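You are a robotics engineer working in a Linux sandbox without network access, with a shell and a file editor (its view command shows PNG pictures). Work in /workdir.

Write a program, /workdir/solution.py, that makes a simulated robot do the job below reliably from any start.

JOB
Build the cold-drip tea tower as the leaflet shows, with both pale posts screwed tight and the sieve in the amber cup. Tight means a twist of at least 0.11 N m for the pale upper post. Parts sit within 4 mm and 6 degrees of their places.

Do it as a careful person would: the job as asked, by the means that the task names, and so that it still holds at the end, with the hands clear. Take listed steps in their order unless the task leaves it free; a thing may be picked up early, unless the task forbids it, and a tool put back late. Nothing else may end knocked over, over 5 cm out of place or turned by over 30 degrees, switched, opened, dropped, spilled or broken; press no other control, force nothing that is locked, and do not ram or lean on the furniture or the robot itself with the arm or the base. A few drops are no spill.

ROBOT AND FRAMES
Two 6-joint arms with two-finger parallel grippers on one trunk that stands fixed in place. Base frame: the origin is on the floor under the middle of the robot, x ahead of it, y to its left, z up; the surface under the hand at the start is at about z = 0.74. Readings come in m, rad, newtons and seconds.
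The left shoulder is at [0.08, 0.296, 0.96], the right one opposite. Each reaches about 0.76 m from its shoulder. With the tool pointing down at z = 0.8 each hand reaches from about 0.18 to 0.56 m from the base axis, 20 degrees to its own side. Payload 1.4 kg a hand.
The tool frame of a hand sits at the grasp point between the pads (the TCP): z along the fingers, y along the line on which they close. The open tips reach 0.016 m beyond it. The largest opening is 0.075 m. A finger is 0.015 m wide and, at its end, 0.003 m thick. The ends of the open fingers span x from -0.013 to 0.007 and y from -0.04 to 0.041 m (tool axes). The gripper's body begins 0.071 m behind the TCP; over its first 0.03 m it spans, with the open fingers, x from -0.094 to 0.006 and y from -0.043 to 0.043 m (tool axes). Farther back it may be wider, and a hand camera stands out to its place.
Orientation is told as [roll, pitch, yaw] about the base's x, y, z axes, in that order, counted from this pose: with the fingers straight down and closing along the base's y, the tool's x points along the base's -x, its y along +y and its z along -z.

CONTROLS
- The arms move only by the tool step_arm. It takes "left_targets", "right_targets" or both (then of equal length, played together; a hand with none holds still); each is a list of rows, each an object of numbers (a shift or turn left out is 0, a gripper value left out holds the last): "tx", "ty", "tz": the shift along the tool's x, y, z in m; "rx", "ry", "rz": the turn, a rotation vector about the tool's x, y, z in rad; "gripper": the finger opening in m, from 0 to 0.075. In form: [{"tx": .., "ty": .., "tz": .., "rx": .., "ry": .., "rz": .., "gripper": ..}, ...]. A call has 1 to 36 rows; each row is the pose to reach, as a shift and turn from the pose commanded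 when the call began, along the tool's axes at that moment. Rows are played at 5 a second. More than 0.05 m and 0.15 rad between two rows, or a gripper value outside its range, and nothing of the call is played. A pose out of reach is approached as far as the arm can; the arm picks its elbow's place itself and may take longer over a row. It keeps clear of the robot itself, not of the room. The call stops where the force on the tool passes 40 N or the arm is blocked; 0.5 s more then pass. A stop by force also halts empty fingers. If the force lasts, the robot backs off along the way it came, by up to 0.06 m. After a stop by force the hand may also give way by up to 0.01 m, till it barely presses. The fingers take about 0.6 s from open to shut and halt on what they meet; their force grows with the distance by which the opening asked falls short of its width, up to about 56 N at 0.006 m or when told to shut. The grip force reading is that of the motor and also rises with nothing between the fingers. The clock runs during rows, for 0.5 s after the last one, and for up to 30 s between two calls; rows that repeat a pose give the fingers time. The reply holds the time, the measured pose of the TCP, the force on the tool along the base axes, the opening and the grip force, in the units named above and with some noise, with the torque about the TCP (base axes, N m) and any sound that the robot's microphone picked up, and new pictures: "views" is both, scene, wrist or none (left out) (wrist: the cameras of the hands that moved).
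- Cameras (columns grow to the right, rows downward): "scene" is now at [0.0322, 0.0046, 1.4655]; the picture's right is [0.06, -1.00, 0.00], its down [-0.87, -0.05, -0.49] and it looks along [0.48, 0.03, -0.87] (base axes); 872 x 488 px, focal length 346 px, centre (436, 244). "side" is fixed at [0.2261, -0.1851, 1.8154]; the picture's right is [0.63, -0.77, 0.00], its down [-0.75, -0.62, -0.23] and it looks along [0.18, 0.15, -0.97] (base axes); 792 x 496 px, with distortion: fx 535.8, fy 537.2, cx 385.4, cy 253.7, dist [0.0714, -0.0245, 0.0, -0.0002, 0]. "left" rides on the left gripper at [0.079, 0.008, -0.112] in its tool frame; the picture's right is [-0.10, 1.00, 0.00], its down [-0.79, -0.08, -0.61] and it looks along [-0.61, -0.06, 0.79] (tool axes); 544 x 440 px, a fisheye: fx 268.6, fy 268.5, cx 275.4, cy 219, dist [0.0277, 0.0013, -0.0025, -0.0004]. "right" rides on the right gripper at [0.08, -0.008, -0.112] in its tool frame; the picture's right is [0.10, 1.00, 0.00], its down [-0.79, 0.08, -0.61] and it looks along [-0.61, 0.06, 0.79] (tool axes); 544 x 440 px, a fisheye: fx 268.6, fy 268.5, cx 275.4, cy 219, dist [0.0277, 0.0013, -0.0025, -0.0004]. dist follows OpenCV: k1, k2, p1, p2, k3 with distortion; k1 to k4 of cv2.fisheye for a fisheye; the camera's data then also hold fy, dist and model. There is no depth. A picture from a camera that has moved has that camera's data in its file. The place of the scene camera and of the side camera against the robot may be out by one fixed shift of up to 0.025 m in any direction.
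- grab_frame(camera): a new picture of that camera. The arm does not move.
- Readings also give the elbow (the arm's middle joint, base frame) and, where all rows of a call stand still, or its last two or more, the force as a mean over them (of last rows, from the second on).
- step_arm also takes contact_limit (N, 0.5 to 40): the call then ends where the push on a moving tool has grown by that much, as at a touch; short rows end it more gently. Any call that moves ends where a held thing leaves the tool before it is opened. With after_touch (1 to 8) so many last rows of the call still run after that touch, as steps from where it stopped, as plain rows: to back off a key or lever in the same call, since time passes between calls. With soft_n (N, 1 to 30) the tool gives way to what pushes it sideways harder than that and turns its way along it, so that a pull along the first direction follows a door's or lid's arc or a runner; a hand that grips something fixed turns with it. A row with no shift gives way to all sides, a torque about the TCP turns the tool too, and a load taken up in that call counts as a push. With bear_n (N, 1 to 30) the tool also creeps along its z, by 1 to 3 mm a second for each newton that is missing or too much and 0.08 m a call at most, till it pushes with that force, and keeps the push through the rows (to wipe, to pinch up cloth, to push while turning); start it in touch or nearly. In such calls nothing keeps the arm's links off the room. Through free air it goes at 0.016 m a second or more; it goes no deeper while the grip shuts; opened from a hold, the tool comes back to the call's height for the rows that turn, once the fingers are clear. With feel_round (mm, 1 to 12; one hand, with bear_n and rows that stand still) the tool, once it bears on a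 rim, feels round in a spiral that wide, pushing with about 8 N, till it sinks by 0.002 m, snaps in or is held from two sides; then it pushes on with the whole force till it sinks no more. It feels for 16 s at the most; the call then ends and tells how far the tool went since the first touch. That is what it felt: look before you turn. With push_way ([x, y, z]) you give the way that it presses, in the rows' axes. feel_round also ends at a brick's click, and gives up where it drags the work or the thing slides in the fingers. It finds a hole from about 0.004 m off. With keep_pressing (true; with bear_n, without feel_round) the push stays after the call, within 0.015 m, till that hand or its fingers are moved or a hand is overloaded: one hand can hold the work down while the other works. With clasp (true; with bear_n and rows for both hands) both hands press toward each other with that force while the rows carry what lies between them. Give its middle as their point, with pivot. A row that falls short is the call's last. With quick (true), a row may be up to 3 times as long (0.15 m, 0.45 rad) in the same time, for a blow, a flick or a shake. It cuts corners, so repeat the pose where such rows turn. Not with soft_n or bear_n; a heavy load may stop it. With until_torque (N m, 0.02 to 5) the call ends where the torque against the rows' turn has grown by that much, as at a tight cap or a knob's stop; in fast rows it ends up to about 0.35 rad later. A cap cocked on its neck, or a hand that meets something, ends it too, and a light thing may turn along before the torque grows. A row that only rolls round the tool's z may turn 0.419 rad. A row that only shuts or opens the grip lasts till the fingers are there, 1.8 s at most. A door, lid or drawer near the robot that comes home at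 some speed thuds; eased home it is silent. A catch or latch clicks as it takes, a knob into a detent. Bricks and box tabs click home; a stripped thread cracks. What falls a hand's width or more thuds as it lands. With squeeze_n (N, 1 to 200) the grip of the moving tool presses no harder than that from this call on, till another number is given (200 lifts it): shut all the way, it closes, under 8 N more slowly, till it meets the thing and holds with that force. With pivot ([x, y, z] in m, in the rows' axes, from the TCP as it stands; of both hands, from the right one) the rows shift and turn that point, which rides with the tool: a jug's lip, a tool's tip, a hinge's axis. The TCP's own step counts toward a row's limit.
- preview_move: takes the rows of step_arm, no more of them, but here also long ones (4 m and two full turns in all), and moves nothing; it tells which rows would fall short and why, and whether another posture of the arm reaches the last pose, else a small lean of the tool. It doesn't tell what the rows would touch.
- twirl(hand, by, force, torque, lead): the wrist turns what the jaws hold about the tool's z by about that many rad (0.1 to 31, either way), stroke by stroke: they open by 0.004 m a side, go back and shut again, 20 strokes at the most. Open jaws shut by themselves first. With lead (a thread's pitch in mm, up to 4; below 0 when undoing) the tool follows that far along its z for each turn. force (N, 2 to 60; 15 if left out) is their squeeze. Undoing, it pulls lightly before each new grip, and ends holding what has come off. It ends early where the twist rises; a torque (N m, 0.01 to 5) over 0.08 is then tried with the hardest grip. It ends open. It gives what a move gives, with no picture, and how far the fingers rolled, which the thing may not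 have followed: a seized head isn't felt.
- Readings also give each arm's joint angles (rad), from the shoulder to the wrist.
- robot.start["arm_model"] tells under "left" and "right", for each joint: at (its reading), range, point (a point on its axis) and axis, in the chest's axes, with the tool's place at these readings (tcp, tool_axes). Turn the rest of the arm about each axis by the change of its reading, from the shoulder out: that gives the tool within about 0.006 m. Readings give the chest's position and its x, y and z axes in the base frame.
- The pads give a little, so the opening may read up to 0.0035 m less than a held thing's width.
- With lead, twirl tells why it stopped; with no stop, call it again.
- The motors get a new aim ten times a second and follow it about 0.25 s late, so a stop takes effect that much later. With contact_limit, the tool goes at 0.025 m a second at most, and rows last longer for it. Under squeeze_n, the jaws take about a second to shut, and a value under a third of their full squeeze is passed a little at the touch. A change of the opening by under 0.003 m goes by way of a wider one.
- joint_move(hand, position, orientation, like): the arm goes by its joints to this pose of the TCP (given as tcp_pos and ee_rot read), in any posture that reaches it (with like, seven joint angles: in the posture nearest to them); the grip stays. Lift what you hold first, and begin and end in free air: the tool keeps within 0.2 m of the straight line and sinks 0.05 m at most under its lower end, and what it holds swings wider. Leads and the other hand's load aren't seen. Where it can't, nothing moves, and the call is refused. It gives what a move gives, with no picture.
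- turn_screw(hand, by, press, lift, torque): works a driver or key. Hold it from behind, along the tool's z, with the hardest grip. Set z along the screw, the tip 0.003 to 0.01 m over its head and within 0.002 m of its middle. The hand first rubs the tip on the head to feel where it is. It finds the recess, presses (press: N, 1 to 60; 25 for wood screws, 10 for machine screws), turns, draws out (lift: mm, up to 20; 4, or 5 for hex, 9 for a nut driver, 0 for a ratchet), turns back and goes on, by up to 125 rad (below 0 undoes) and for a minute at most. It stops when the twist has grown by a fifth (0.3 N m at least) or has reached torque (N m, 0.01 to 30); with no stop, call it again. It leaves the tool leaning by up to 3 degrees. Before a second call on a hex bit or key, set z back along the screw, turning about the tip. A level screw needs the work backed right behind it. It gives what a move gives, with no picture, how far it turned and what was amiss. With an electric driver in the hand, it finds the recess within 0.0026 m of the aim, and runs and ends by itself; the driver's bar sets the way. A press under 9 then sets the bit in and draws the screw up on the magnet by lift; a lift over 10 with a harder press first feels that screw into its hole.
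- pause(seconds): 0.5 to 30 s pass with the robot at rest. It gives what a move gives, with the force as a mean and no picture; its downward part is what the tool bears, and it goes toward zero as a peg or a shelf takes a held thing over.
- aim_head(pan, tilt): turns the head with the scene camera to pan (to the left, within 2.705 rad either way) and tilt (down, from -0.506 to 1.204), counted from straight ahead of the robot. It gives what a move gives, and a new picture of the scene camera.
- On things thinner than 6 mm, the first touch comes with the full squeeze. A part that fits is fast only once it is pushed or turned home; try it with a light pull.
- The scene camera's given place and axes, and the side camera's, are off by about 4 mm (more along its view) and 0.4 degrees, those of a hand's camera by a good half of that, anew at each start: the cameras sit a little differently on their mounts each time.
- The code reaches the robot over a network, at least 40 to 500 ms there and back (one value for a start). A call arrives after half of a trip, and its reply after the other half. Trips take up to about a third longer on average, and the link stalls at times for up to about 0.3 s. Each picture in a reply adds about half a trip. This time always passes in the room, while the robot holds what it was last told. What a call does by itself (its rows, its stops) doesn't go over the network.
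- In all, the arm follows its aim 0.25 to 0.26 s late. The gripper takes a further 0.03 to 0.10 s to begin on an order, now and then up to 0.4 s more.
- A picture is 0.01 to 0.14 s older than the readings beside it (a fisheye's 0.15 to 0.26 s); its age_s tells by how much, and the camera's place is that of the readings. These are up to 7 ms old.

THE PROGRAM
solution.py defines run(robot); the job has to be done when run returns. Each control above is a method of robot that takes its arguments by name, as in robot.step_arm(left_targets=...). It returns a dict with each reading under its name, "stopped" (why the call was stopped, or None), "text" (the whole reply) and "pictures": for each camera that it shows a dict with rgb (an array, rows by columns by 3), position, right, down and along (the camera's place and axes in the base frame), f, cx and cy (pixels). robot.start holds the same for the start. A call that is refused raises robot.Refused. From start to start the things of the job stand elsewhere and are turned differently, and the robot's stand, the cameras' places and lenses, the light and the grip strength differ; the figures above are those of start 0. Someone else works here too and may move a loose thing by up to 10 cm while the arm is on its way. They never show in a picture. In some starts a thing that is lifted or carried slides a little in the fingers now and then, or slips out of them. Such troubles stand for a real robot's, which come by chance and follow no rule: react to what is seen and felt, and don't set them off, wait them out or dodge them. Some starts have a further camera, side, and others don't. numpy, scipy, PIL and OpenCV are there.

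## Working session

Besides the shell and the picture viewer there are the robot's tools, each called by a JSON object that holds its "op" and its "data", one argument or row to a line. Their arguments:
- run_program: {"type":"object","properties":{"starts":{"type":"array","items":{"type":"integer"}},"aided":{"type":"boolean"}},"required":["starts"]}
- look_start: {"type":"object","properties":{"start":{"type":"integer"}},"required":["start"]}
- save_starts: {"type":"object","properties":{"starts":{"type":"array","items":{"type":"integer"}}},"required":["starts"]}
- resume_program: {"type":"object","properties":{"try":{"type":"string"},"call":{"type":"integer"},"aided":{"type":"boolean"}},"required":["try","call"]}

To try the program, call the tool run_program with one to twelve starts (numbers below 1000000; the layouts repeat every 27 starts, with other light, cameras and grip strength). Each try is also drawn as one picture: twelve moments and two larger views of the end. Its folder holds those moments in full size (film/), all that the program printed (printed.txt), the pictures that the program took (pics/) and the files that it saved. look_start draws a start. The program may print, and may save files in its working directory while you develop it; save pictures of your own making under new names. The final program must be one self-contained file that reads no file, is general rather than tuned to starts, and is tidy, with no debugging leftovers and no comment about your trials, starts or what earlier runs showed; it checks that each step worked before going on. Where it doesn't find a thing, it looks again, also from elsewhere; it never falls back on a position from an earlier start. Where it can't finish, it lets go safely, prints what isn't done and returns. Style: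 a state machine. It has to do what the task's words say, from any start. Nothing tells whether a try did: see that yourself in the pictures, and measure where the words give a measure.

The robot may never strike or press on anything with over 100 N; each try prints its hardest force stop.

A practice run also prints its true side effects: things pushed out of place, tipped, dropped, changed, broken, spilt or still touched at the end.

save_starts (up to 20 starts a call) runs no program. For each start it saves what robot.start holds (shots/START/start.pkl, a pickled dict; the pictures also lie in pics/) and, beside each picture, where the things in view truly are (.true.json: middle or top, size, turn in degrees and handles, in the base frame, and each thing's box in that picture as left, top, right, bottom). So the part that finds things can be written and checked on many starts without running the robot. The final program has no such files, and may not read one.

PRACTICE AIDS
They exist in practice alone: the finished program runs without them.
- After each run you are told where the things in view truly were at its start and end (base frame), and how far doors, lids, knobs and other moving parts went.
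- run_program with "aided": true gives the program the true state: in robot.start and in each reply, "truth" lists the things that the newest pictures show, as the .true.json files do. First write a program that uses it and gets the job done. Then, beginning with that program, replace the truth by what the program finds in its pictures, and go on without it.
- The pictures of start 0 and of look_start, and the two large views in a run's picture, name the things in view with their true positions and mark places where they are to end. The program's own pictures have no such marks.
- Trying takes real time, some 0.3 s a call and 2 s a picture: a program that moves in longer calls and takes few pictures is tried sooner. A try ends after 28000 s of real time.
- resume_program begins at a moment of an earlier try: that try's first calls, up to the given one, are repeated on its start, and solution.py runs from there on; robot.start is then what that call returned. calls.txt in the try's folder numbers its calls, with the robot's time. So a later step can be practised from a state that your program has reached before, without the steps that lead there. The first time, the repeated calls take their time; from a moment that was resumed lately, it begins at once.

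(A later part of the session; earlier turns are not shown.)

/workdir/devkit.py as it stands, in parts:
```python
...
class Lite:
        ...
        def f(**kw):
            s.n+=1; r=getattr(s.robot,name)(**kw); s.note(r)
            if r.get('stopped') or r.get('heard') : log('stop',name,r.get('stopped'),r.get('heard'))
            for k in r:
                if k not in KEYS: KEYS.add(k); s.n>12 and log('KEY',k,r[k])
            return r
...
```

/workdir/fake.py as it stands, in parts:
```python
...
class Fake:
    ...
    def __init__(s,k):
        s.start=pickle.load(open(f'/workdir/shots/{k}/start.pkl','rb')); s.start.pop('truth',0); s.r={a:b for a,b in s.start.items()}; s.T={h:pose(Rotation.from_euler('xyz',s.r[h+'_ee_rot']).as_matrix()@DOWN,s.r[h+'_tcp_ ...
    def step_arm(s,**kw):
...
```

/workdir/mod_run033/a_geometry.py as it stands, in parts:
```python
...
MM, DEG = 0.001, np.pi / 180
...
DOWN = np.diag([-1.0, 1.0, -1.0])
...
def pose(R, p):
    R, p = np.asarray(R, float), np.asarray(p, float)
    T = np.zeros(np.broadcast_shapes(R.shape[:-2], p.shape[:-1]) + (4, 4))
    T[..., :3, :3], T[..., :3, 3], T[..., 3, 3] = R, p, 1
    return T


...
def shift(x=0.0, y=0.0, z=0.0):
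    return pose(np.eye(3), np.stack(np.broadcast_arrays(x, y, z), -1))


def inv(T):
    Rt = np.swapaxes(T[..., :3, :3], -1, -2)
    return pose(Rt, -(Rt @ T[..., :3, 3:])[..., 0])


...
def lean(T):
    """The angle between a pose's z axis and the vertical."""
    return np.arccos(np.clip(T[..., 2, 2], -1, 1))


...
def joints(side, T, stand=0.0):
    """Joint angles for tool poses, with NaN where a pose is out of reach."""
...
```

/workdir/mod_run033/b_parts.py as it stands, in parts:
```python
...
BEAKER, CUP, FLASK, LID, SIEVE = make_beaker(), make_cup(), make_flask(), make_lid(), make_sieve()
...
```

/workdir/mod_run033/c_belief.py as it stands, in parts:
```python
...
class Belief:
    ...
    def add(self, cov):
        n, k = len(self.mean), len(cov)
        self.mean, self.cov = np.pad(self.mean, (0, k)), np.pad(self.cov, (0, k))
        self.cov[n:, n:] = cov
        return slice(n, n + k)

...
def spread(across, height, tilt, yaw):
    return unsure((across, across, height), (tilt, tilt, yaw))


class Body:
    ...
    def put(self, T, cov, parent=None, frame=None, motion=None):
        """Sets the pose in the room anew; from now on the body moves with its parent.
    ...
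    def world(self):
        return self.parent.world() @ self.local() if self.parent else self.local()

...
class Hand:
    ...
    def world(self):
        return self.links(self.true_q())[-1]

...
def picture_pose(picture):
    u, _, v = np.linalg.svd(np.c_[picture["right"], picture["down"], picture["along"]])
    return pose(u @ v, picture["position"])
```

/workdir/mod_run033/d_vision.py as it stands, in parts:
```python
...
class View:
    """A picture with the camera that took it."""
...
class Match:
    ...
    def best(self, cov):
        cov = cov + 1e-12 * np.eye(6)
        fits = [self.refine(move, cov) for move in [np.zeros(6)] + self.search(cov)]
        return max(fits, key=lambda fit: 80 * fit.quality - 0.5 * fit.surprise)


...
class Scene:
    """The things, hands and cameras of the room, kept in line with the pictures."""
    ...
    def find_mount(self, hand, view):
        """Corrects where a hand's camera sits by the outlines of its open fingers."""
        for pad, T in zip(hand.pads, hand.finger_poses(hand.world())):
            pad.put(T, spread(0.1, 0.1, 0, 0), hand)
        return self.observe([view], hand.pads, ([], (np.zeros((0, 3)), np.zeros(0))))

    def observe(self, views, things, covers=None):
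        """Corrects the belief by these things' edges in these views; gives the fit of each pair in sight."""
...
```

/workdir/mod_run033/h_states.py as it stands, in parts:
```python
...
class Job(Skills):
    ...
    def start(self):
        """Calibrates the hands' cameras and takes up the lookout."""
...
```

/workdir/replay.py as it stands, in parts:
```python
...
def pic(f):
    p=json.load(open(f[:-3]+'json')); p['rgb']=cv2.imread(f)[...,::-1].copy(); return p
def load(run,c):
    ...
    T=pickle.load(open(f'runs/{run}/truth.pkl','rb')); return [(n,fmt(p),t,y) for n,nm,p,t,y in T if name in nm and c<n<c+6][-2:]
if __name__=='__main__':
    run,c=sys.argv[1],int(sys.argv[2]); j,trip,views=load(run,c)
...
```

{"op": "run_program", "data": {
  "starts": [2015,2044,2072,2100,2128,2156,2184,2212,2240,2269,2302,2335]
}}

```text
start 2015: the program ran to its end; ended at 1301 s after 803 calls; force stops 0; side effects: none; picture: runs/034_start2015/film.png
truly, at the start (base frame, m): tower plinth middle [0.438, -0.006, 0.755], turned -83.0 degrees; dark lower post middle [0.45, 0.373, 0.811], turned -93.0 degrees; dark lower post middle [0.447, 0.313, 0.811], turned -93.0 degrees; wooden yoke middle [0.267, 0.017, 0.746], turned 139.0 degrees; wooden yoke middle [0.382, 0.317, 0.754], turned -93.0 degrees; glass beaker middle [0.583, -0.057, 0.769], turned 52.0 degrees; amber brewing cup middle [0.275, -0.136, 0.77], turned -54.0 degrees; steel sieve middle [0.571, -0.212, 0.765], turned 54.0 degrees; blue water flask middle [0.463, -0.176, 0.784], turned 137.0 degrees; wooden flask lid middle [0.472, -0.431, 0.754], turned 150.0 degrees; pale upper post middle [0.443, 0.243, 0.795], turned 87.0 degrees; pale upper post middle [0.44, 0.183, 0.795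], turned 87.0 degrees; post board middle [0.38, 0.282, 0.753], turned -93.0 degrees; glassware board middle [0.416, -0.258, 0.75], turned -90.0 degrees
truly, at the end (base frame, m): tower plinth middle [0.438, -0.006, 0.755], turned -83.0 degrees; dark lower post middle [0.445, -0.067, 0.81], turned -83.0 degrees; dark lower post middle [0.43, 0.056, 0.81], turned -85.0 degrees; wooden yoke middle [0.437, -0.005, 0.852], turned 97.0 degrees; wooden yoke middle [0.437, -0.006, 0.942], turned -83.0 degrees; glass beaker middle [0.438, -0.005, 0.795], turned 106.0 degrees; amber brewing cup middle [0.437, -0.005, 0.866], turned 55.0 degrees; steel sieve middle [0.437, -0.004, 0.887], turned 38.0 degrees; blue water flask middle [0.438, -0.005, 0.961], turned 105.0 degrees; wooden flask lid middle [0.438, -0.005, 1.005], turned 151.0 degrees; pale upper post middle [0.43, 0.056, 0.905], turned 79.0 degrees; pale upper post middle [0.445, -0.067, 0.905], turned -7.0 degrees; post board middle [0.38, 0.282, 0.753], turned -93.0 degrees; glassware board middle [0.416, -0.258, 0.75], turned -90.0 degrees
done: beaker
trouble: the dark post does not go in
done: first dark post
done: second dark post
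done: lower yoke
done: first pale post
done: second pale post
done: amber cup
done: sieve
done: upper yoke
done: blue flask
done: lid

start 2044: the program ran to its end; ended at 1325 s after 604 calls; force stops 0; side effects: none; picture: runs/034_start2044/film.png
truly, at the start (base frame, m): tower plinth middle [0.563, 0.171, 0.755], turned -66.0 degrees; dark lower post middle [0.581, 0.527, 0.811], turned -90.0 degrees; dark lower post middle [0.581, 0.467, 0.811], turned -90.0 degrees; wooden yoke middle [0.371, 0.267, 0.746], turned 112.0 degrees; wooden yoke middle [0.516, 0.467, 0.754], turned -90.0 degrees; glass beaker middle [0.399, 0.072, 0.769], turned -167.0 degrees; amber brewing cup middle [0.438, -0.104, 0.778], turned -107.0 degrees; steel sieve middle [0.65, -0.045, 0.765], turned -64.0 degrees; blue water flask middle [0.338, -0.17, 0.776], turned 120.0 degrees; wooden flask lid middle [0.461, -0.206, 0.762], turned 73.0 degrees; pale upper post middle [0.581, 0.397, 0.795], turned 90.0 degrees; pale upper post middle [0.581, 0.337, 0.795], turned 90.0 degrees; glassware board middle [0.482, -0.12, 0.75], turned -95.0 degrees; post board middle [0.516, 0.432, 0.753], turned -90.0 degrees
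truly, at the end (base frame, m): tower plinth middle [0.563, 0.171, 0.755], turned -66.0 degrees; dark lower post middle [0.538, 0.227, 0.81], turned -68.0 degrees; dark lower post middle [0.589, 0.114, 0.81], turned -158.0 degrees; wooden yoke middle [0.563, 0.171, 0.852], turned 114.0 degrees; wooden yoke middle [0.516, 0.467, 0.754], turned -90.0 degrees; glass beaker middle [0.564, 0.172, 0.795], turned -108.0 degrees; amber brewing cup middle [0.159, 0.08, 0.072], turned -175.0 degrees; steel sieve middle [0.65, -0.045, 0.765], turned -64.0 degrees; blue water flask middle [0.338, -0.17, 0.776], turned 120.0 degrees; wooden flask lid middle [0.461, -0.206, 0.762], turned 73.0 degrees; pale upper post middle [0.538, 0.227, 0.905], turned 67.0 degrees; pale upper post middle [0.589, 0.114, 0.905], turned 56.0 degrees; post board middle [0.516, 0.432, 0.753], turned -90.0 degrees
done: beaker
done: first dark post
done: second dark post
trouble: not where it was: yoke
done: lower yoke
done: first pale post
done: second pale post
trouble: the amber cup slipped
trouble: the amber cup slipped
trouble: the amber cup is not to be found
trouble: the amber cup is not to be found
trouble: the amber cup is not to be found
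not done: amber cup, sieve, upper yoke, blue flask, lid

start 2072: the program ran to its end; ended at 1143 s after 639 calls; force stops 0; side effects: none; picture: runs/034_start2072/film.png
truly, at the start (base frame, m): tower plinth middle [0.578, 0.009, 0.755], turned 79.0 degrees; dark lower post middle [0.56, 0.369, 0.811], turned -86.0 degrees; dark lower post middle [0.564, 0.309, 0.811], turned -86.0 degrees; wooden yoke middle [0.442, 0.335, 0.756], turned -165.0 degrees; wooden yoke middle [0.503, 0.455, 0.746], turned 0.0 degrees; glass beaker middle [0.383, 0.022, 0.769], turned -158.0 degrees; amber brewing cup middle [0.468, -0.269, 0.778], turned 101.0 degrees; steel sieve middle [0.656, -0.198, 0.765], turned 55.0 degrees; blue water flask middle [0.55, -0.165, 0.784], turned 101.0 degrees; wooden flask lid middle [0.453, -0.347, 0.762], turned -174.0 degrees; pale upper post middle [0.569, 0.239, 0.795], turned 94.0 degrees; pale upper post middle [0.573, 0.179, 0.795], turned 94.0 degrees; post board middle [0.501, 0.269, 0.753], turned -86.0 degrees; glassware board middle [0.5, -0.249, 0.75], turned -96.0 degrees
truly, at the end (base frame, m): tower plinth middle [0.578, 0.009, 0.755], turned 79.0 degrees; dark lower post middle [0.566, -0.052, 0.81], turned 167.0 degrees; dark lower post middle [0.59, 0.069, 0.81], turned -102.0 degrees; wooden yoke middle [0.578, 0.009, 0.852], turned 79.0 degrees; wooden yoke middle [0.578, 0.008, 0.942], turned -101.0 degrees; glass beaker middle [0.577, 0.01, 0.795], turned -104.0 degrees; amber brewing cup middle [0.579, 0.008, 0.866], turned 135.0 degrees; steel sieve middle [0.578, 0.008, 0.887], turned 26.0 degrees; blue water flask middle [0.578, 0.007, 0.961], turned 94.0 degrees; wooden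 flask lid middle [0.578, 0.007, 1.005], turned 173.0 degrees; pale upper post middle [0.59, 0.069, 0.905], turned 48.0 degrees; pale upper post middle [0.566, -0.052, 0.905], turned 34.0 degrees; post board middle [0.501, 0.269, 0.753], turned -86.0 degrees; glassware board middle [0.5, -0.249, 0.75], turned -96.0 degrees
done: beaker
done: first dark post
done: second dark post
done: lower yoke
done: first pale post
done: second pale post
done: amber cup
done: sieve
done: upper yoke
done: blue flask
done: lid

start 2100: the program ran to its end; ended at 1254 s after 679 calls; force stops 0; side effects: none; picture: runs/034_start2100/film.png
truly, at the start (base frame, m): tower plinth middle [0.41, 0.069, 0.755], turned 100.0 degrees; dark lower post middle [0.366, 0.437, 0.811], turned -82.0 degrees; dark lower post middle [0.374, 0.377, 0.811], turned -82.0 degrees; wooden yoke middle [0.616, 0.422, 0.746], turned -90.0 degrees; wooden yoke middle [0.31, 0.369, 0.754], turned -82.0 degrees; glass beaker middle [0.23, 0.036, 0.769], turned 89.0 degrees; amber brewing cup middle [0.205, -0.042, 0.77], turned -110.0 degrees; steel sieve middle [0.35, -0.132, 0.773], turned 115.0 degrees; blue water flask middle [0.517, -0.249, 0.776], turned -38.0 degrees; wooden flask lid middle [0.204, -0.22, 0.754], turned 112.0 degrees; pale upper post middle [0.384, 0.308, 0.795], turned 98.0 degrees; pale upper post middle [0.392, 0.249, 0.795], turned 98.0 degrees; glassware board middle [0.366, -0.208, 0.75], turned -90.0 degrees; post board middle [0.315, 0.334, 0.753], turned -82.0 degrees; tower leaflet middle [0.713, -0.193, 0.873], turned -91.0 degrees
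truly, at the end (base frame, m): tower plinth middle [0.41, 0.069, 0.755], turned 100.0 degrees; dark lower post middle [0.421, 0.008, 0.81], turned -81.0 degrees; dark lower post middle [0.4, 0.13, 0.81], turned -83.0 degrees; wooden yoke middle [0.411, 0.069, 0.942], turned -80.0 degrees; wooden yoke middle [0.411, 0.069, 0.852], turned -80.0 degrees; glass beaker middle [0.411, 0.069, 0.795], turned 116.0 degrees; amber brewing cup middle [0.411, 0.069, 0.866], turned 25.0 degrees; steel sieve middle [0.412, 0.068, 0.887], turned -178.0 degrees; blue water flask middle [0.411, 0.068, 0.961], turned 19.0 degrees; wooden flask lid middle [0.412, 0.068, 1.005], turned -135.0 degrees; pale upper post middle [0.4, 0.13, 0.905], turned 7.0 degrees; pale upper post middle [0.421, 0.008, 0.905], turned -18.0 degrees; post board middle [0.315, 0.334, 0.753], turned -82.0 degrees; glassware board middle [0.366, -0.208, 0.75], turned -90.0 degrees
done: beaker
done: first dark post
done: second dark post
done: lower yoke
done: first pale post
done: second pale post
done: amber cup
done: sieve
done: upper yoke
done: blue flask
done: lid

start 2128: the program ran to its end; ended at 1118 s after 656 calls; force stops 0; side effects: none; picture: runs/034_start2128/film.png
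truly, at the start (base frame, m): tower plinth middle [0.41, 0.03, 0.755], turned 174.0 degrees; dark lower post middle [0.509, 0.4, 0.811], turned -100.0 degrees; dark lower post middle [0.498, 0.341, 0.811], turned -100.0 degrees; wooden yoke middle [0.405, 0.369, 0.754], turned 125.0 degrees; wooden yoke middle [0.626, 0.311, 0.746], turned 74.0 degrees; glass beaker middle [0.624, -0.071, 0.769], turned 94.0 degrees; amber brewing cup middle [0.418, -0.303, 0.778], turned 78.0 degrees; steel sieve middle [0.32, -0.267, 0.765], turned -66.0 degrees; blue water flask middle [0.534, -0.085, 0.784], turned 83.0 degrees; wooden flask lid middle [0.627, -0.236, 0.754], turned 180.0 degrees; pale upper post middle [0.487, 0.272, 0.795], turned 80.0 degrees; pale upper post middle [0.477, 0.213, 0.795], turned 80.0 degrees; glassware board middle [0.466, -0.208, 0.75], turned -90.0 degrees; post board middle [0.428, 0.317, 0.753], turned -100.0 degrees
truly, at the end (base frame, m): tower plinth middle [0.41, 0.03, 0.755], turned 174.0 degrees; dark lower post middle [0.348, 0.036, 0.81], turned 173.0 degrees; dark lower post middle [0.472, 0.024, 0.81], turned 172.0 degrees; wooden yoke middle [0.41, 0.031, 0.852], turned 174.0 degrees; wooden yoke middle [0.41, 0.03, 0.942], turned -6.0 degrees; glass beaker middle [0.409, 0.03, 0.795], turned 88.0 degrees; amber brewing cup middle [0.409, 0.031, 0.866], turned 107.0 degrees; steel sieve middle [0.409, 0.03, 0.887], turned -60.0 degrees; blue water flask middle [0.41, 0.03, 0.961], turned 101.0 degrees; wooden flask lid middle [0.411, 0.03, 1.005], turned 156.0 degrees; pale upper post middle [0.472, 0.024, 0.905], turned -7.0 degrees; pale upper post middle [0.348, 0.036, 0.905], turned 24.0 degrees; post board middle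 [0.428, 0.317, 0.753], turned -100.0 degrees; glassware board middle [0.466, -0.208, 0.75], turned -90.0 degrees
done: beaker
done: first dark post
done: second dark post
done: lower yoke
done: first pale post
done: second pale post
done: amber cup
done: sieve
done: upper yoke
done: blue flask
done: lid

start 2156: the program ran to its end; ended at 1314 s after 651 calls; force stops 0; side effects: none; picture: runs/034_start2156/film.png
truly, at the start (base frame, m): tower plinth middle [0.431, 0.021, 0.755], turned -49.0 degrees; dark lower post middle [0.556, 0.377, 0.811], turned -100.0 degrees; dark lower post middle [0.546, 0.318, 0.811], turned -100.0 degrees; wooden yoke middle [0.409, 0.27, 0.754], turned -100.0 degrees; wooden yoke middle [0.482, 0.329, 0.754], turned -100.0 degrees; glass beaker middle [0.55, -0.438, 0.769], turned 14.0 degrees; amber brewing cup middle [0.707, 0.02, 0.77], turned -37.0 degrees; steel sieve middle [0.35, -0.154, 0.765], turned 131.0 degrees; blue water flask middle [0.661, -0.24, 0.776], turned 71.0 degrees; wooden flask lid middle [0.447, -0.33, 0.762], turned -163.0 degrees; pale upper post middle [0.534, 0.249, 0.795], turned 80.0 degrees; pale upper post middle [0.524, 0.189, 0.795], turned 80.0 degrees; glassware board middle [0.516, -0.258, 0.75], turned -90.0 degrees; post board middle [0.476, 0.294, 0.753], turned -100.0 degrees
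truly, at the end (base frame, m): tower plinth middle [0.431, 0.021, 0.755], turned -49.0 degrees; dark lower post middle [0.39, 0.068, 0.81], turned 129.0 degrees; dark lower post middle [0.472, -0.026, 0.81], turned -141.0 degrees; wooden yoke middle [0.431, 0.021, 0.942], turned -49.0 degrees; wooden yoke middle [0.431, 0.021, 0.852], turned -49.0 degrees; glass beaker middle [0.432, 0.023, 0.795], turned 74.0 degrees; amber brewing cup middle [0.431, 0.02, 0.866], turned 18.0 degrees; steel sieve middle [0.43, 0.02, 0.887], turned 96.0 degrees; blue water flask middle [0.432, 0.021, 0.961], turned 103.0 degrees; wooden flask lid middle [0.431, 0.021, 1.005], turned -64.0 degrees; pale upper post middle [0.39, 0.068, 0.905], turned 39.0 degrees; pale upper post middle [0.472, -0.026, 0.905], turned 41.0 degrees; post board middle [0.476, 0.294, 0.753], turned -100.0 degrees; glassware board middle [0.516, -0.258, 0.75], turned -90.0 degrees
done: beaker
done: first dark post
done: second dark post
done: lower yoke
done: first pale post
done: second pale post
done: amber cup
done: sieve
done: upper yoke
done: blue flask
done: lid

start 2184: the program ran to its end; ended at 1270 s after 659 calls; force stops 0; side effects: none; picture: runs/034_start2184/film.png
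truly, at the start (base frame, m): tower plinth middle [0.441, 0.065, 0.755], turned -49.0 degrees; dark lower post middle [0.481, 0.427, 0.811], turned -90.0 degrees; dark lower post middle [0.481, 0.367, 0.811], turned -90.0 degrees; wooden yoke middle [0.259, 0.306, 0.746], turned -102.0 degrees; wooden yoke middle [0.464, 0.509, 0.746], turned 5.0 degrees; glass beaker middle [0.268, -0.102, 0.769], turned -138.0 degrees; amber brewing cup middle [0.419, -0.264, 0.778], turned 157.0 degrees; steel sieve middle [0.429, -0.124, 0.773], turned 60.0 degrees; blue water flask middle [0.521, -0.436, 0.768], turned 104.0 degrees; wooden flask lid middle [0.273, 0.074, 0.754], turned 86.0 degrees; pale upper post middle [0.481, 0.297, 0.795], turned 90.0 degrees; pale upper post middle [0.481, 0.237, 0.795], turned 90.0 degrees; post board middle [0.416, 0.332, 0.753], turned -90.0 degrees; glassware board middle [0.467, -0.227, 0.75], turned -84.0 degrees
truly, at the end (base frame, m): tower plinth middle [0.441, 0.065, 0.755], turned -49.0 degrees; dark lower post middle [0.482, 0.019, 0.81], turned -140.0 degrees; dark lower post middle [0.4, 0.112, 0.81], turned -140.0 degrees; wooden yoke middle [0.442, 0.066, 0.942], turned -49.0 degrees; wooden yoke middle [0.441, 0.065, 0.852], turned -48.0 degrees; glass beaker middle [0.443, 0.066, 0.795], turned -34.0 degrees; amber brewing cup middle [0.44, 0.065, 0.866], turned 145.0 degrees; steel sieve middle [0.441, 0.065, 0.887], turned 126.0 degrees; blue water flask middle [0.442, 0.066, 0.961], turned -180.0 degrees; wooden flask lid middle [0.442, 0.067, 1.005], turned 136.0 degrees; pale upper post middle [0.482, 0.019, 0.905], turned 89.0 degrees; pale upper post middle [0.4, 0.112, 0.905], turned 54.0 degrees; post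 board middle [0.416, 0.332, 0.753], turned -90.0 degrees; glassware board middle [0.467, -0.227, 0.75], turned -84.0 degrees
done: beaker
done: first dark post
done: second dark post
done: lower yoke
done: first pale post
done: second pale post
done: amber cup
done: sieve
done: upper yoke
done: blue flask
done: lid

start 2212: the program ran to its end; ended at 1506 s after 747 calls; force stops 0; side effects: none; picture: runs/034_start2212/film.png
truly, at the start (base frame, m): tower plinth middle [0.492, 0.154, 0.755], turned -18.0 degrees; dark lower post middle [0.449, 0.542, 0.811], turned -85.0 degrees; dark lower post middle [0.455, 0.482, 0.811], turned -85.0 degrees; wooden yoke middle [0.288, 0.237, 0.746], turned 142.0 degrees; wooden yoke middle [0.362, 0.407, 0.754], turned -94.0 degrees; glass beaker middle [0.396, -0.031, 0.777], turned 149.0 degrees; amber brewing cup middle [0.571, -0.077, 0.77], turned -136.0 degrees; steel sieve middle [0.341, 0.108, 0.765], turned -63.0 degrees; blue water flask middle [0.268, -0.123, 0.776], turned 131.0 degrees; wooden flask lid middle [0.263, -0.021, 0.754], turned -28.0 degrees; pale upper post middle [0.462, 0.412, 0.795], turned 95.0 degrees; pale upper post middle [0.467, 0.353, 0.795], turned 95.0 degrees; post board middle [0.394, 0.441, 0.753], turned -85.0 degrees; glassware board middle [0.416, -0.108, 0.75], turned -90.0 degrees
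truly, at the end (base frame, m): tower plinth middle [0.492, 0.154, 0.755], turned -18.0 degrees; dark lower post middle [0.551, 0.135, 0.81], turned -110.0 degrees; dark lower post middle [0.434, 0.174, 0.81], turned -110.0 degrees; wooden yoke middle [0.493, 0.154, 0.942], turned 162.0 degrees; wooden yoke middle [0.492, 0.154, 0.852], turned 161.0 degrees; glass beaker middle [0.493, 0.154, 0.795], turned 170.0 degrees; amber brewing cup middle [0.492, 0.154, 0.866], turned -142.0 degrees; steel sieve middle [0.492, 0.154, 0.887], turned -6.0 degrees; blue water flask middle [0.494, 0.154, 0.961], turned -169.0 degrees; wooden flask lid middle [0.495, 0.155, 1.005], turned 68.0 degrees; pale upper post middle [0.434, 0.174, 0.905], turned 55.0 degrees; pale upper post middle [0.551, 0.135, 0.905], turned 13.0 degrees; post board middle [0.394, 0.441, 0.753], turned -85.0 degrees
done: beaker
done: first dark post
done: second dark post
done: lower yoke
done: first pale post
done: second pale post
done: amber cup
done: sieve
done: upper yoke
done: blue flask
done: lid

start 2240: the program ran to its end; ended at 1352 s after 656 calls; force stops 0; side effects: none; picture: runs/034_start2240/film.png
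truly, at the start (base frame, m): tower plinth middle [0.258, 0.052, 0.755], turned -180.0 degrees; dark lower post middle [0.411, 0.401, 0.811], turned -90.0 degrees; dark lower post middle [0.411, 0.341, 0.811], turned -90.0 degrees; wooden yoke middle [0.283, 0.271, 0.754], turned -90.0 degrees; wooden yoke middle [0.454, 0.103, 0.746], turned 175.0 degrees; glass beaker middle [0.201, -0.055, 0.769], turned -74.0 degrees; amber brewing cup middle [0.539, -0.023, 0.77], turned -89.0 degrees; steel sieve middle [0.506, -0.119, 0.765], turned -108.0 degrees; blue water flask middle [0.395, -0.446, 0.776], turned 155.0 degrees; wooden flask lid middle [0.301, -0.086, 0.754], turned -44.0 degrees; pale upper post middle [0.41, 0.271, 0.795], turned 90.0 degrees; pale upper post middle [0.41, 0.211, 0.795], turned 90.0 degrees; post board middle [0.346, 0.306, 0.753], turned -90.0 degrees; glassware board middle [0.342, -0.282, 0.75], turned -90.0 degrees
truly, at the end (base frame, m): tower plinth middle [0.258, 0.052, 0.755], turned -180.0 degrees; dark lower post middle [0.32, 0.052, 0.81], turned 178.0 degrees; dark lower post middle [0.196, 0.052, 0.81], turned -2.0 degrees; wooden yoke middle [0.258, 0.052, 0.942], turned 0.0 degrees; wooden yoke middle [0.258, 0.052, 0.852], turned 180.0 degrees; glass beaker middle [0.258, 0.05, 0.795], turned -68.0 degrees; amber brewing cup middle [0.258, 0.053, 0.866], turned -20.0 degrees; steel sieve middle [0.258, 0.052, 0.887], turned -37.0 degrees; blue water flask middle [0.259, 0.052, 0.961], turned -62.0 degrees; wooden flask lid middle [0.259, 0.052, 1.005], turned -92.0 degrees; pale upper post middle [0.196, 0.052, 0.905], turned 45.0 degrees; pale upper post middle [0.32, 0.052, 0.905], turned 72.0 degrees; post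 board middle [0.346, 0.306, 0.753], turned -90.0 degrees; glassware board middle [0.342, -0.282, 0.75], turned -90.0 degrees
trouble: the hand met something on its way to the beaker
trouble: the hand met something on its way to the beaker
trouble: the hand met something on its way to the beaker
done: beaker
done: first dark post
done: second dark post
done: lower yoke
done: first pale post
done: second pale post
done: amber cup
done: sieve
done: upper yoke
done: blue flask
done: lid

start 2269: the program ran to its end; ended at 1213 s after 711 calls; force stops 0; side effects: none; picture: runs/034_start2269/film.png
truly, at the start (base frame, m): tower plinth middle [0.556, 0.113, 0.755], turned 23.0 degrees; dark lower post middle [0.515, 0.492, 0.811], turned -103.0 degrees; dark lower post middle [0.501, 0.434, 0.811], turned -103.0 degrees; wooden yoke middle [0.324, 0.177, 0.746], turned 88.0 degrees; wooden yoke middle [0.431, 0.421, 0.754], turned 78.0 degrees; glass beaker middle [0.33, 0.045, 0.769], turned 70.0 degrees; amber brewing cup middle [0.64, -0.079, 0.77], turned -12.0 degrees; steel sieve middle [0.444, -0.245, 0.773], turned 74.0 degrees; blue water flask middle [0.522, -0.327, 0.776], turned -167.0 degrees; wooden flask lid middle [0.334, -0.125, 0.754], turned 73.0 degrees; pale upper post middle [0.486, 0.365, 0.795], turned 77.0 degrees; pale upper post middle [0.472, 0.307, 0.795], turned 77.0 degrees; glassware board middle [0.466, -0.158, 0.75], turned -90.0 degrees; post board middle [0.43, 0.414, 0.753], turned -103.0 degrees
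truly, at the end (base frame, m): tower plinth middle [0.556, 0.113, 0.755], turned 23.0 degrees; dark lower post middle [0.613, 0.137, 0.81], turned -159.0 degrees; dark lower post middle [0.499, 0.089, 0.81], turned -158.0 degrees; wooden yoke middle [0.555, 0.114, 0.942], turned -157.0 degrees; wooden yoke middle [0.555, 0.113, 0.852], turned 23.0 degrees; glass beaker middle [0.558, 0.112, 0.795], turned 146.0 degrees; amber brewing cup middle [0.555, 0.113, 0.866], turned -61.0 degrees; steel sieve middle [0.556, 0.113, 0.887], turned 75.0 degrees; blue water flask middle [0.555, 0.114, 0.961], turned -158.0 degrees; wooden flask lid middle [0.556, 0.114, 1.005], turned 103.0 degrees; pale upper post middle [0.613, 0.137, 0.905], turned 5.0 degrees; pale upper post middle [0.499, 0.089, 0.905], turned 9.0 degrees; post board middle [0.43, 0.414, 0.753], turned -103.0 degrees; glassware board middle [0.466, -0.158, 0.75], turned -90.0 degrees
done: beaker
done: first dark post
done: second dark post
done: lower yoke
done: first pale post
done: second pale post
done: amber cup
done: sieve
done: upper yoke
done: blue flask
done: lid

start 2302: the program ran to its end; ended at 1094 s after 599 calls; force stops 0; side effects: none; picture: runs/034_start2302/film.png
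truly, at the start (base frame, m): tower plinth middle [0.278, 0.173, 0.755], turned 85.0 degrees; dark lower post middle [0.425, 0.527, 0.811], turned -100.0 degrees; dark lower post middle [0.415, 0.468, 0.811], turned -100.0 degrees; wooden yoke middle [0.593, 0.459, 0.746], turned -85.0 degrees; wooden yoke middle [0.351, 0.479, 0.754], turned -100.0 degrees; glass beaker middle [0.497, 0.13, 0.769], turned 69.0 degrees; amber brewing cup middle [0.246, -0.034, 0.77], turned -159.0 degrees; steel sieve middle [0.347, 0.005, 0.773], turned 67.0 degrees; blue water flask middle [0.454, -0.313, 0.768], turned -4.0 degrees; wooden flask lid middle [0.223, -0.209, 0.754], turned -165.0 degrees; pale upper post middle [0.402, 0.399, 0.795], turned 80.0 degrees; pale upper post middle [0.392, 0.34, 0.795], turned 80.0 degrees; glassware board middle [0.372, -0.103, 0.75], turned -92.0 degrees; post board middle [0.344, 0.445, 0.753], turned -100.0 degrees; tower leaflet middle [0.676, 0.003, 0.873], turned -86.0 degrees
truly, at the end (base frame, m): tower plinth middle [0.278, 0.173, 0.755], turned 85.0 degrees; dark lower post middle [0.283, 0.235, 0.81], turned 172.0 degrees; dark lower post middle [0.272, 0.111, 0.81], turned 173.0 degrees; wooden yoke middle [0.277, 0.174, 0.942], turned -95.0 degrees; wooden yoke middle [0.278, 0.173, 0.852], turned -95.0 degrees; glass beaker middle [0.277, 0.172, 0.795], turned -49.0 degrees; amber brewing cup middle [0.278, 0.173, 0.866], turned -164.0 degrees; steel sieve middle [0.279, 0.172, 0.887], turned 170.0 degrees; blue water flask middle [0.277, 0.174, 0.961], turned -167.0 degrees; wooden flask lid middle [0.277, 0.174, 1.005], turned -93.0 degrees; pale upper post middle [0.272, 0.111, 0.905], turned -20.0 degrees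; pale upper post middle [0.283, 0.235, 0.905], turned 67.0 degrees; post board middle [0.344, 0.445, 0.753], turned -100.0 degrees
done: beaker
done: first dark post
done: second dark post
done: lower yoke
done: first pale post
done: second pale post
done: amber cup
done: sieve
done: upper yoke
done: blue flask
done: lid

start 2335: the program ran to its end; ended at 1129 s after 647 calls; force stops 0; side effects: none; picture: runs/034_start2335/film.png
truly, at the start (base frame, m): tower plinth middle [0.493, 0.188, 0.755], turned -14.0 degrees; dark lower post middle [0.481, 0.527, 0.811], turned -90.0 degrees; dark lower post middle [0.481, 0.467, 0.811], turned -90.0 degrees; wooden yoke middle [0.354, 0.397, 0.754], turned -90.0 degrees; wooden yoke middle [0.535, 0.683, 0.746], turned -179.0 degrees; glass beaker middle [0.47, -0.089, 0.777], turned 84.0 degrees; amber brewing cup middle [0.341, 0.084, 0.77], turned -151.0 degrees; steel sieve middle [0.276, 0.226, 0.765], turned 10.0 degrees; blue water flask middle [0.277, -0.027, 0.776], turned -66.0 degrees; wooden flask lid middle [0.348, -0.2, 0.762], turned -20.0 degrees; pale upper post middle [0.481, 0.397, 0.795], turned 90.0 degrees; pale upper post middle [0.481, 0.337, 0.795], turned 90.0 degrees; glassware board middle [0.408, -0.113, 0.75], turned -86.0 degrees; post board middle [0.416, 0.432, 0.753], turned -90.0 degrees
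truly, at the end (base frame, m): tower plinth middle [0.493, 0.188, 0.755], turned -14.0 degrees; dark lower post middle [0.433, 0.202, 0.81], turned 165.0 degrees; dark lower post middle [0.553, 0.173, 0.81], turned -105.0 degrees; wooden yoke middle [0.493, 0.188, 0.942], turned -13.0 degrees; wooden yoke middle [0.492, 0.187, 0.852], turned 167.0 degrees; glass beaker middle [0.492, 0.188, 0.795], turned 119.0 degrees; amber brewing cup middle [0.492, 0.187, 0.866], turned -106.0 degrees; steel sieve middle [0.493, 0.187, 0.887], turned 90.0 degrees; blue water flask middle [0.494, 0.188, 0.961], turned 29.0 degrees; wooden flask lid middle [0.494, 0.188, 1.005], turned 29.0 degrees; pale upper post middle [0.553, 0.173, 0.905], turned 107.0 degrees; pale upper post middle [0.433, 0.202, 0.905], turned 59.0 degrees; post board middle [0.416, 0.432, 0.753], turned -90.0 degrees
done: beaker
done: first dark post
done: second dark post
done: lower yoke
done: first pale post
done: second pale post
done: amber cup
done: sieve
done: upper yoke
done: blue flask
done: lid
```

View /workdir/runs/034_start2044/film.png

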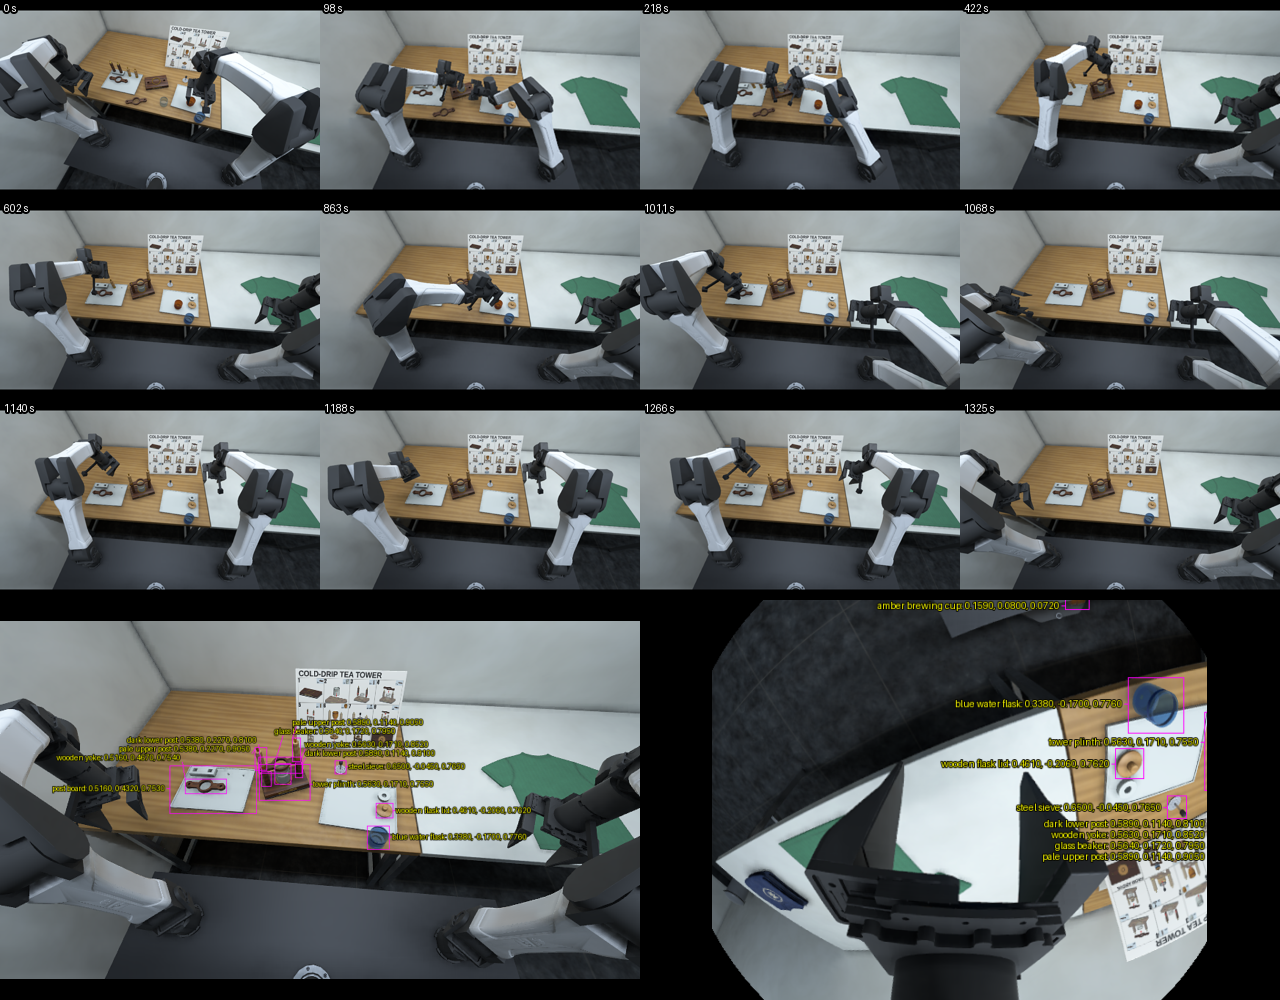

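```bash
cd /workdir; cat > /tmp/seq.py <<'E'
import sys,glob,os,json
run=sys.argv[1]; F=sorted(glob.glob(f'runs/{run}/pics/*.png'),key=lambda f:int(os.path.basename(f).split('_')[0])); F=[f for f in F if '/000_' not in f]
k=0
for l in open(f'runs/{run}/calls.txt'):
    w=l.split(); s=''
    if 'grab_frame' in l or 'aim_head' in l:
        s=os.path.basename(F[k]); p=json.load(open(F[k][:-3]+'json')); s+=' '+str([round(x,3) for x in p['position']]); k+=1
    if int(sys.argv[2])<=int(w[0])<=int(sys.argv[3]): print(' '.join(w),s)
E
python3 /tmp/seq.py 034_start2044 395 500
```

```text
395 744.6 s step_arm 
396 748.8 s step_arm 
397 753.8 s step_arm 
398 758.1 s step_arm 
399 763.1 s step_arm 
400 767.4 s step_arm 
401 768.5 s pause 
402 768.6 s grab_frame 445_left.png [0.43, 0.152, 0.902]
403 770.2 s step_arm 
404 775.3 s step_arm 
405 779.7 s step_arm 
406 784.7 s step_arm 
407 789.0 s step_arm 
408 794.0 s step_arm 
409 798.3 s step_arm 
410 799.4 s pause 
411 799.5 s grab_frame 455_left.png [0.43, 0.151, 0.902]
412 801.1 s step_arm 
413 806.3 s step_arm 
414 810.6 s step_arm 
415 815.8 s step_arm 
416 820.0 s step_arm 
417 825.1 s step_arm 
418 829.3 s step_arm 
419 830.4 s pause 
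420 830.5 s grab_frame 465_left.png [0.43, 0.151, 0.901]
421 832.2 s step_arm 
422 837.3 s step_arm 
423 841.5 s step_arm 
424 844.4 s step_arm 
425 845.4 s step_arm 
426 846.3 s joint_move 
427 847.7 s step_arm 
428 850.4 s step_arm 
429 851.4 s step_arm 
430 852.3 s joint_move 
431 854.1 s step_arm 
432 855.2 s pause 
433 855.3 s grab_frame 478_left.png [0.365, 0.173, 0.931]
434 857.0 s pause 
435 857.1 s grab_frame 480_scene.png [0.038, 0.007, 1.471]
436 861.6 s step_arm 
437 862.7 s pause 
438 862.8 s grab_frame 483_scene.png [0.038, 0.007, 1.471]
439 864.2 s pause 
440 864.3 s grab_frame 485_left.png [0.338, 0.062, 0.912]
441 866.9 s step_arm 
442 868.0 s pause 
443 868.1 s grab_frame 488_left.png [0.338, 0.06, 0.831]
444 870.1 s step_arm 
445 871.2 s pause 
446 871.3 s grab_frame 491_left.png [0.35, 0.04, 0.815]
447 873.5 s step_arm 
448 874.6 s step_arm 
449 875.6 s step_arm 
450 877.5 s step_arm 
451 879.8 s step_arm 
452 881.0 s pause 
453 881.1 s grab_frame 498_left.png [0.365, 0.022, 0.83]
454 884.1 s step_arm 
455 886.7 s pause 
456 887.8 s step_arm 
457 888.9 s pause 
458 889.0 s grab_frame 503_scene.png [0.038, 0.007, 1.471]
459 889.2 s grab_frame 504_left.png [0.377, 0.047, 0.885]
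460 889.4 s grab_frame 505_right.png [0.165, -0.428, 1.1]
461 896.1 s pause 
462 896.2 s grab_frame 507_scene.png [0.038, 0.007, 1.471]
463 898.1 s joint_move 
464 900.7 s step_arm 
465 901.8 s pause 
466 902.0 s grab_frame 511_scene.png [0.038, 0.007, 1.471]
467 903.4 s pause 
468 903.5 s grab_frame 513_left.png [0.352, 0.078, 0.914]
469 906.3 s step_arm 
470 907.4 s pause 
471 907.5 s grab_frame 516_left.png [0.352, 0.078, 0.831]
472 909.4 s step_arm 
473 910.5 s pause 
474 910.6 s grab_frame 519_left.png [0.365, 0.058, 0.814]
475 912.8 s step_arm 
476 914.1 s step_arm 
477 915.9 s step_arm 
478 918.2 s step_arm 
479 919.3 s pause 
480 919.4 s grab_frame 525_left.png [0.378, 0.038, 0.83]
481 923.5 s step_arm 
482 926.1 s pause 
483 927.1 s step_arm 
484 928.2 s pause 
485 928.4 s grab_frame 530_scene.png [0.038, 0.007, 1.471]
486 928.5 s grab_frame 531_left.png [0.388, 0.11, 0.928]
487 928.7 s grab_frame 532_right.png [0.165, -0.428, 1.1]
488 942.2 s joint_move 
489 946.0 s step_arm 
490 946.9 s joint_move 
491 950.6 s step_arm 
492 951.7 s pause 
493 951.8 s grab_frame 538_scene.png [0.038, 0.007, 1.471]
494 952.0 s grab_frame 539_left.png [0.432, 0.267, 1.002]
495 952.2 s grab_frame 540_right.png [0.481, -0.183, 0.977]
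496 970.7 s step_arm 
497 973.6 s step_arm 
498 974.9 s pause 
499 975.0 s grab_frame 544_scene.png [0.038, 0.007, 1.471]
500 975.2 s grab_frame 545_left.png [0.62, 0.128, 1.006]
```

```bash
cd /workdir; python3 - <<'E'
import cv2,numpy as np
P='runs/034_start2044/pics/'
def g(n,crop=None):
    im=cv2.imread(P+n+'.png')
    if crop: im=im[crop[1]:crop[3],crop[0]:crop[2]]
    im=cv2.resize(im,(480,388),interpolation=cv2.INTER_CUBIC); cv2.putText(im,n,(4,16),0,.55,(0,255,255),2); return im
S=(300,130,600,372)
ims=[g('491_left'),g('498_left'),g('504_left'),g('503_scene',S),g('519_left'),g('525_left'),g('531_left'),g('530_scene',S)]
cv2.imwrite('/tmp/v.png',np.vstack([np.hstack(ims[:4]),np.hstack(ims[4:])]))
E
```

```text
(no output)
```

View /tmp/v.png

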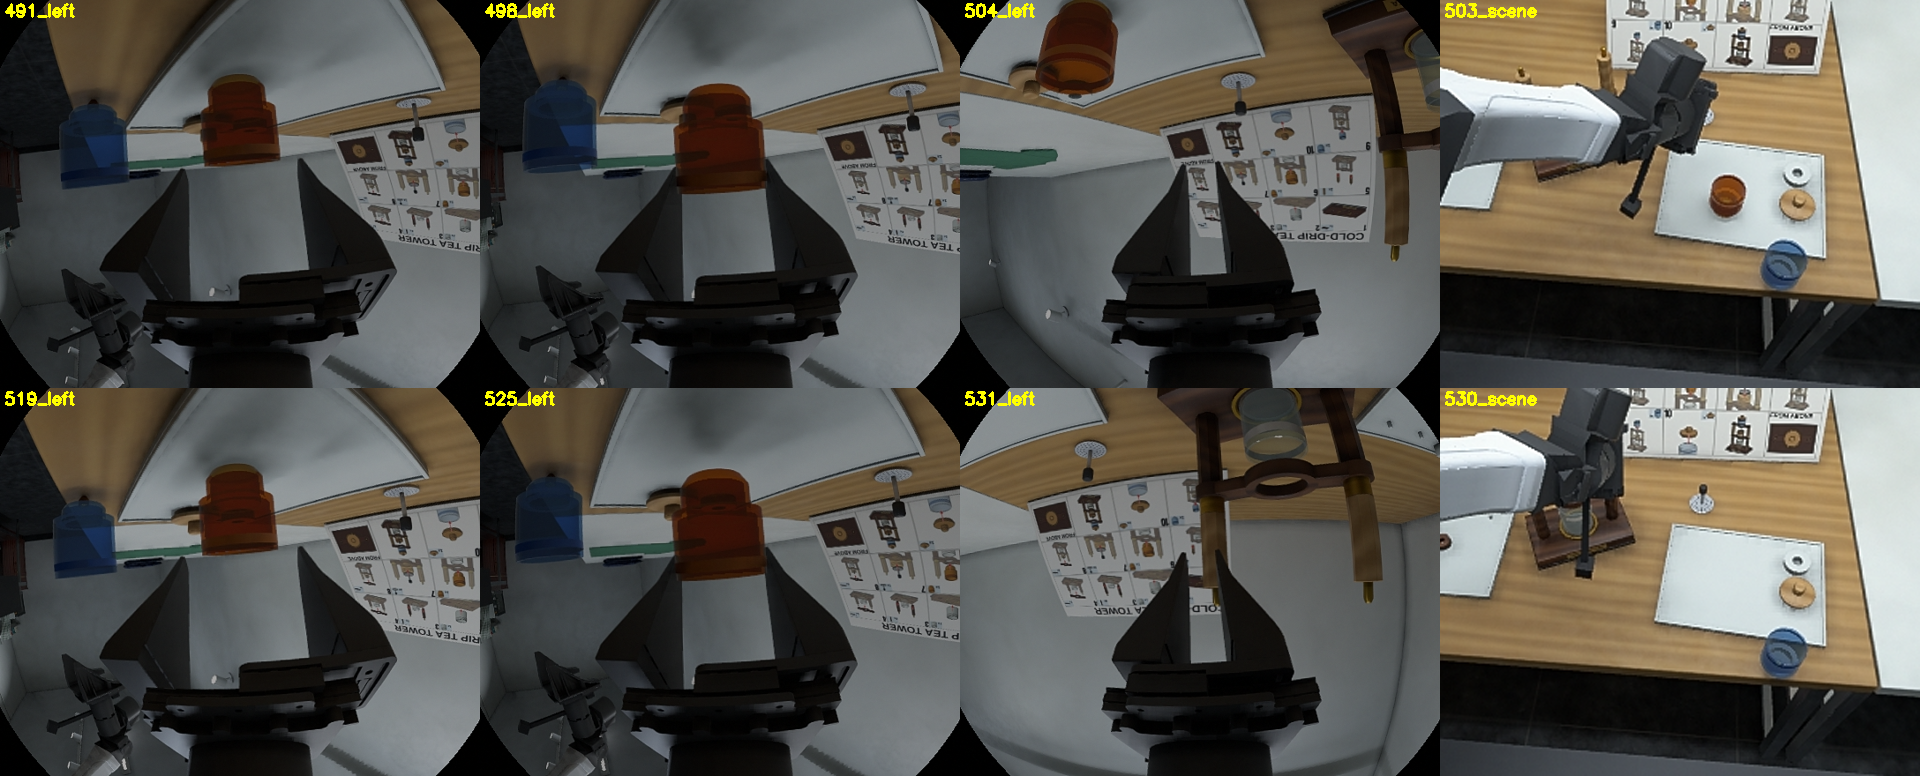

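```bash
cd /workdir; cat > /tmp/inhand.py <<'E'
import os,sys; sys.path.insert(0,'/workdir'); os.chdir('/workdir')
from replay import *
def inhand(run,name,shape,gap,guess=None):
    k=int(run.split('start')[1])%27; st=pickle.load(open(f'shots/{k}/start.pkl','rb')); sc=Scene(st); side=name.split('_')[1]; h=sc.hands[side]
    mount=inv(h.read)@picture_pose(st['pictures'][side])
    p=pic(f'runs/{run}/pics/000_{side}.png'); h.read=picture_pose(p)@inv(mount); h.q=joints(side,h.read); sc.find_mount(h,View(p,h.camera))
    p=pic(f'runs/{run}/pics/{name}.png'); h.read=picture_pose(p)@inv(mount); h.q=joints(side,h.read); h.gap=gap; v=View(p,h.camera)
    t=sc.add('x',shape); b=sc.belief; m,c=b.mean.copy(),b.cov.copy(); best=None; H=h.world()
    for z in (38,45,52,60):
        for d in (0,8,14):
            b.mean,b.cov=m.copy(),c.copy(); T=shift(*(H@shift(d*MM/3,0,d*MM))[:3,3])@shift(z=-z*MM)
            t.put(T,spread(3,3,4,1),h); f=sc.observe([v],[t]).get((t,v))
            if f and (best is None or f.quality>best[0]): best=f.quality,inv(h.world())@t.world(),t.world()
    q,L,W=best; o,a=L[:3,3],L[:3,2]
    zs=np.array([22,38,47,52,60])*MM
    print(name,'fit %.2f'%q,'tool tilt %.0f'%(lean(H@pose(DOWN,np.zeros(3)))/DEG),'lean %.1f'%(lean(W)/DEG),'axis in tool (x,z) mm at heights',[(int(z/MM),tuple(np.round((o+a*z)[[0,2]]/MM,1).tolist())) for z in zs])
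if __name__=='__main__':
    for n in('498_left','525_left'): inhand('034_start2044',n,CUP,.052)
E
python3 /tmp/inhand.py
```

```text
498_left fit 0.75 tool tilt 54 lean 3.6 axis in tool (x,z) mm at heights [(22, (26.0, 24.6)), (38, (12.5, 15.9)), (47, (4.9, 11.1)), (52, (0.7, 8.4)), (60, (-6.0, 4.0))]
525_left fit 0.75 tool tilt 55 lean 3.9 axis in tool (x,z) mm at heights [(22, (27.7, 23.9)), (38, (14.2, 15.3)), (47, (6.6, 10.4)), (52, (2.4, 7.7)), (60, (-4.3, 3.4))]
```

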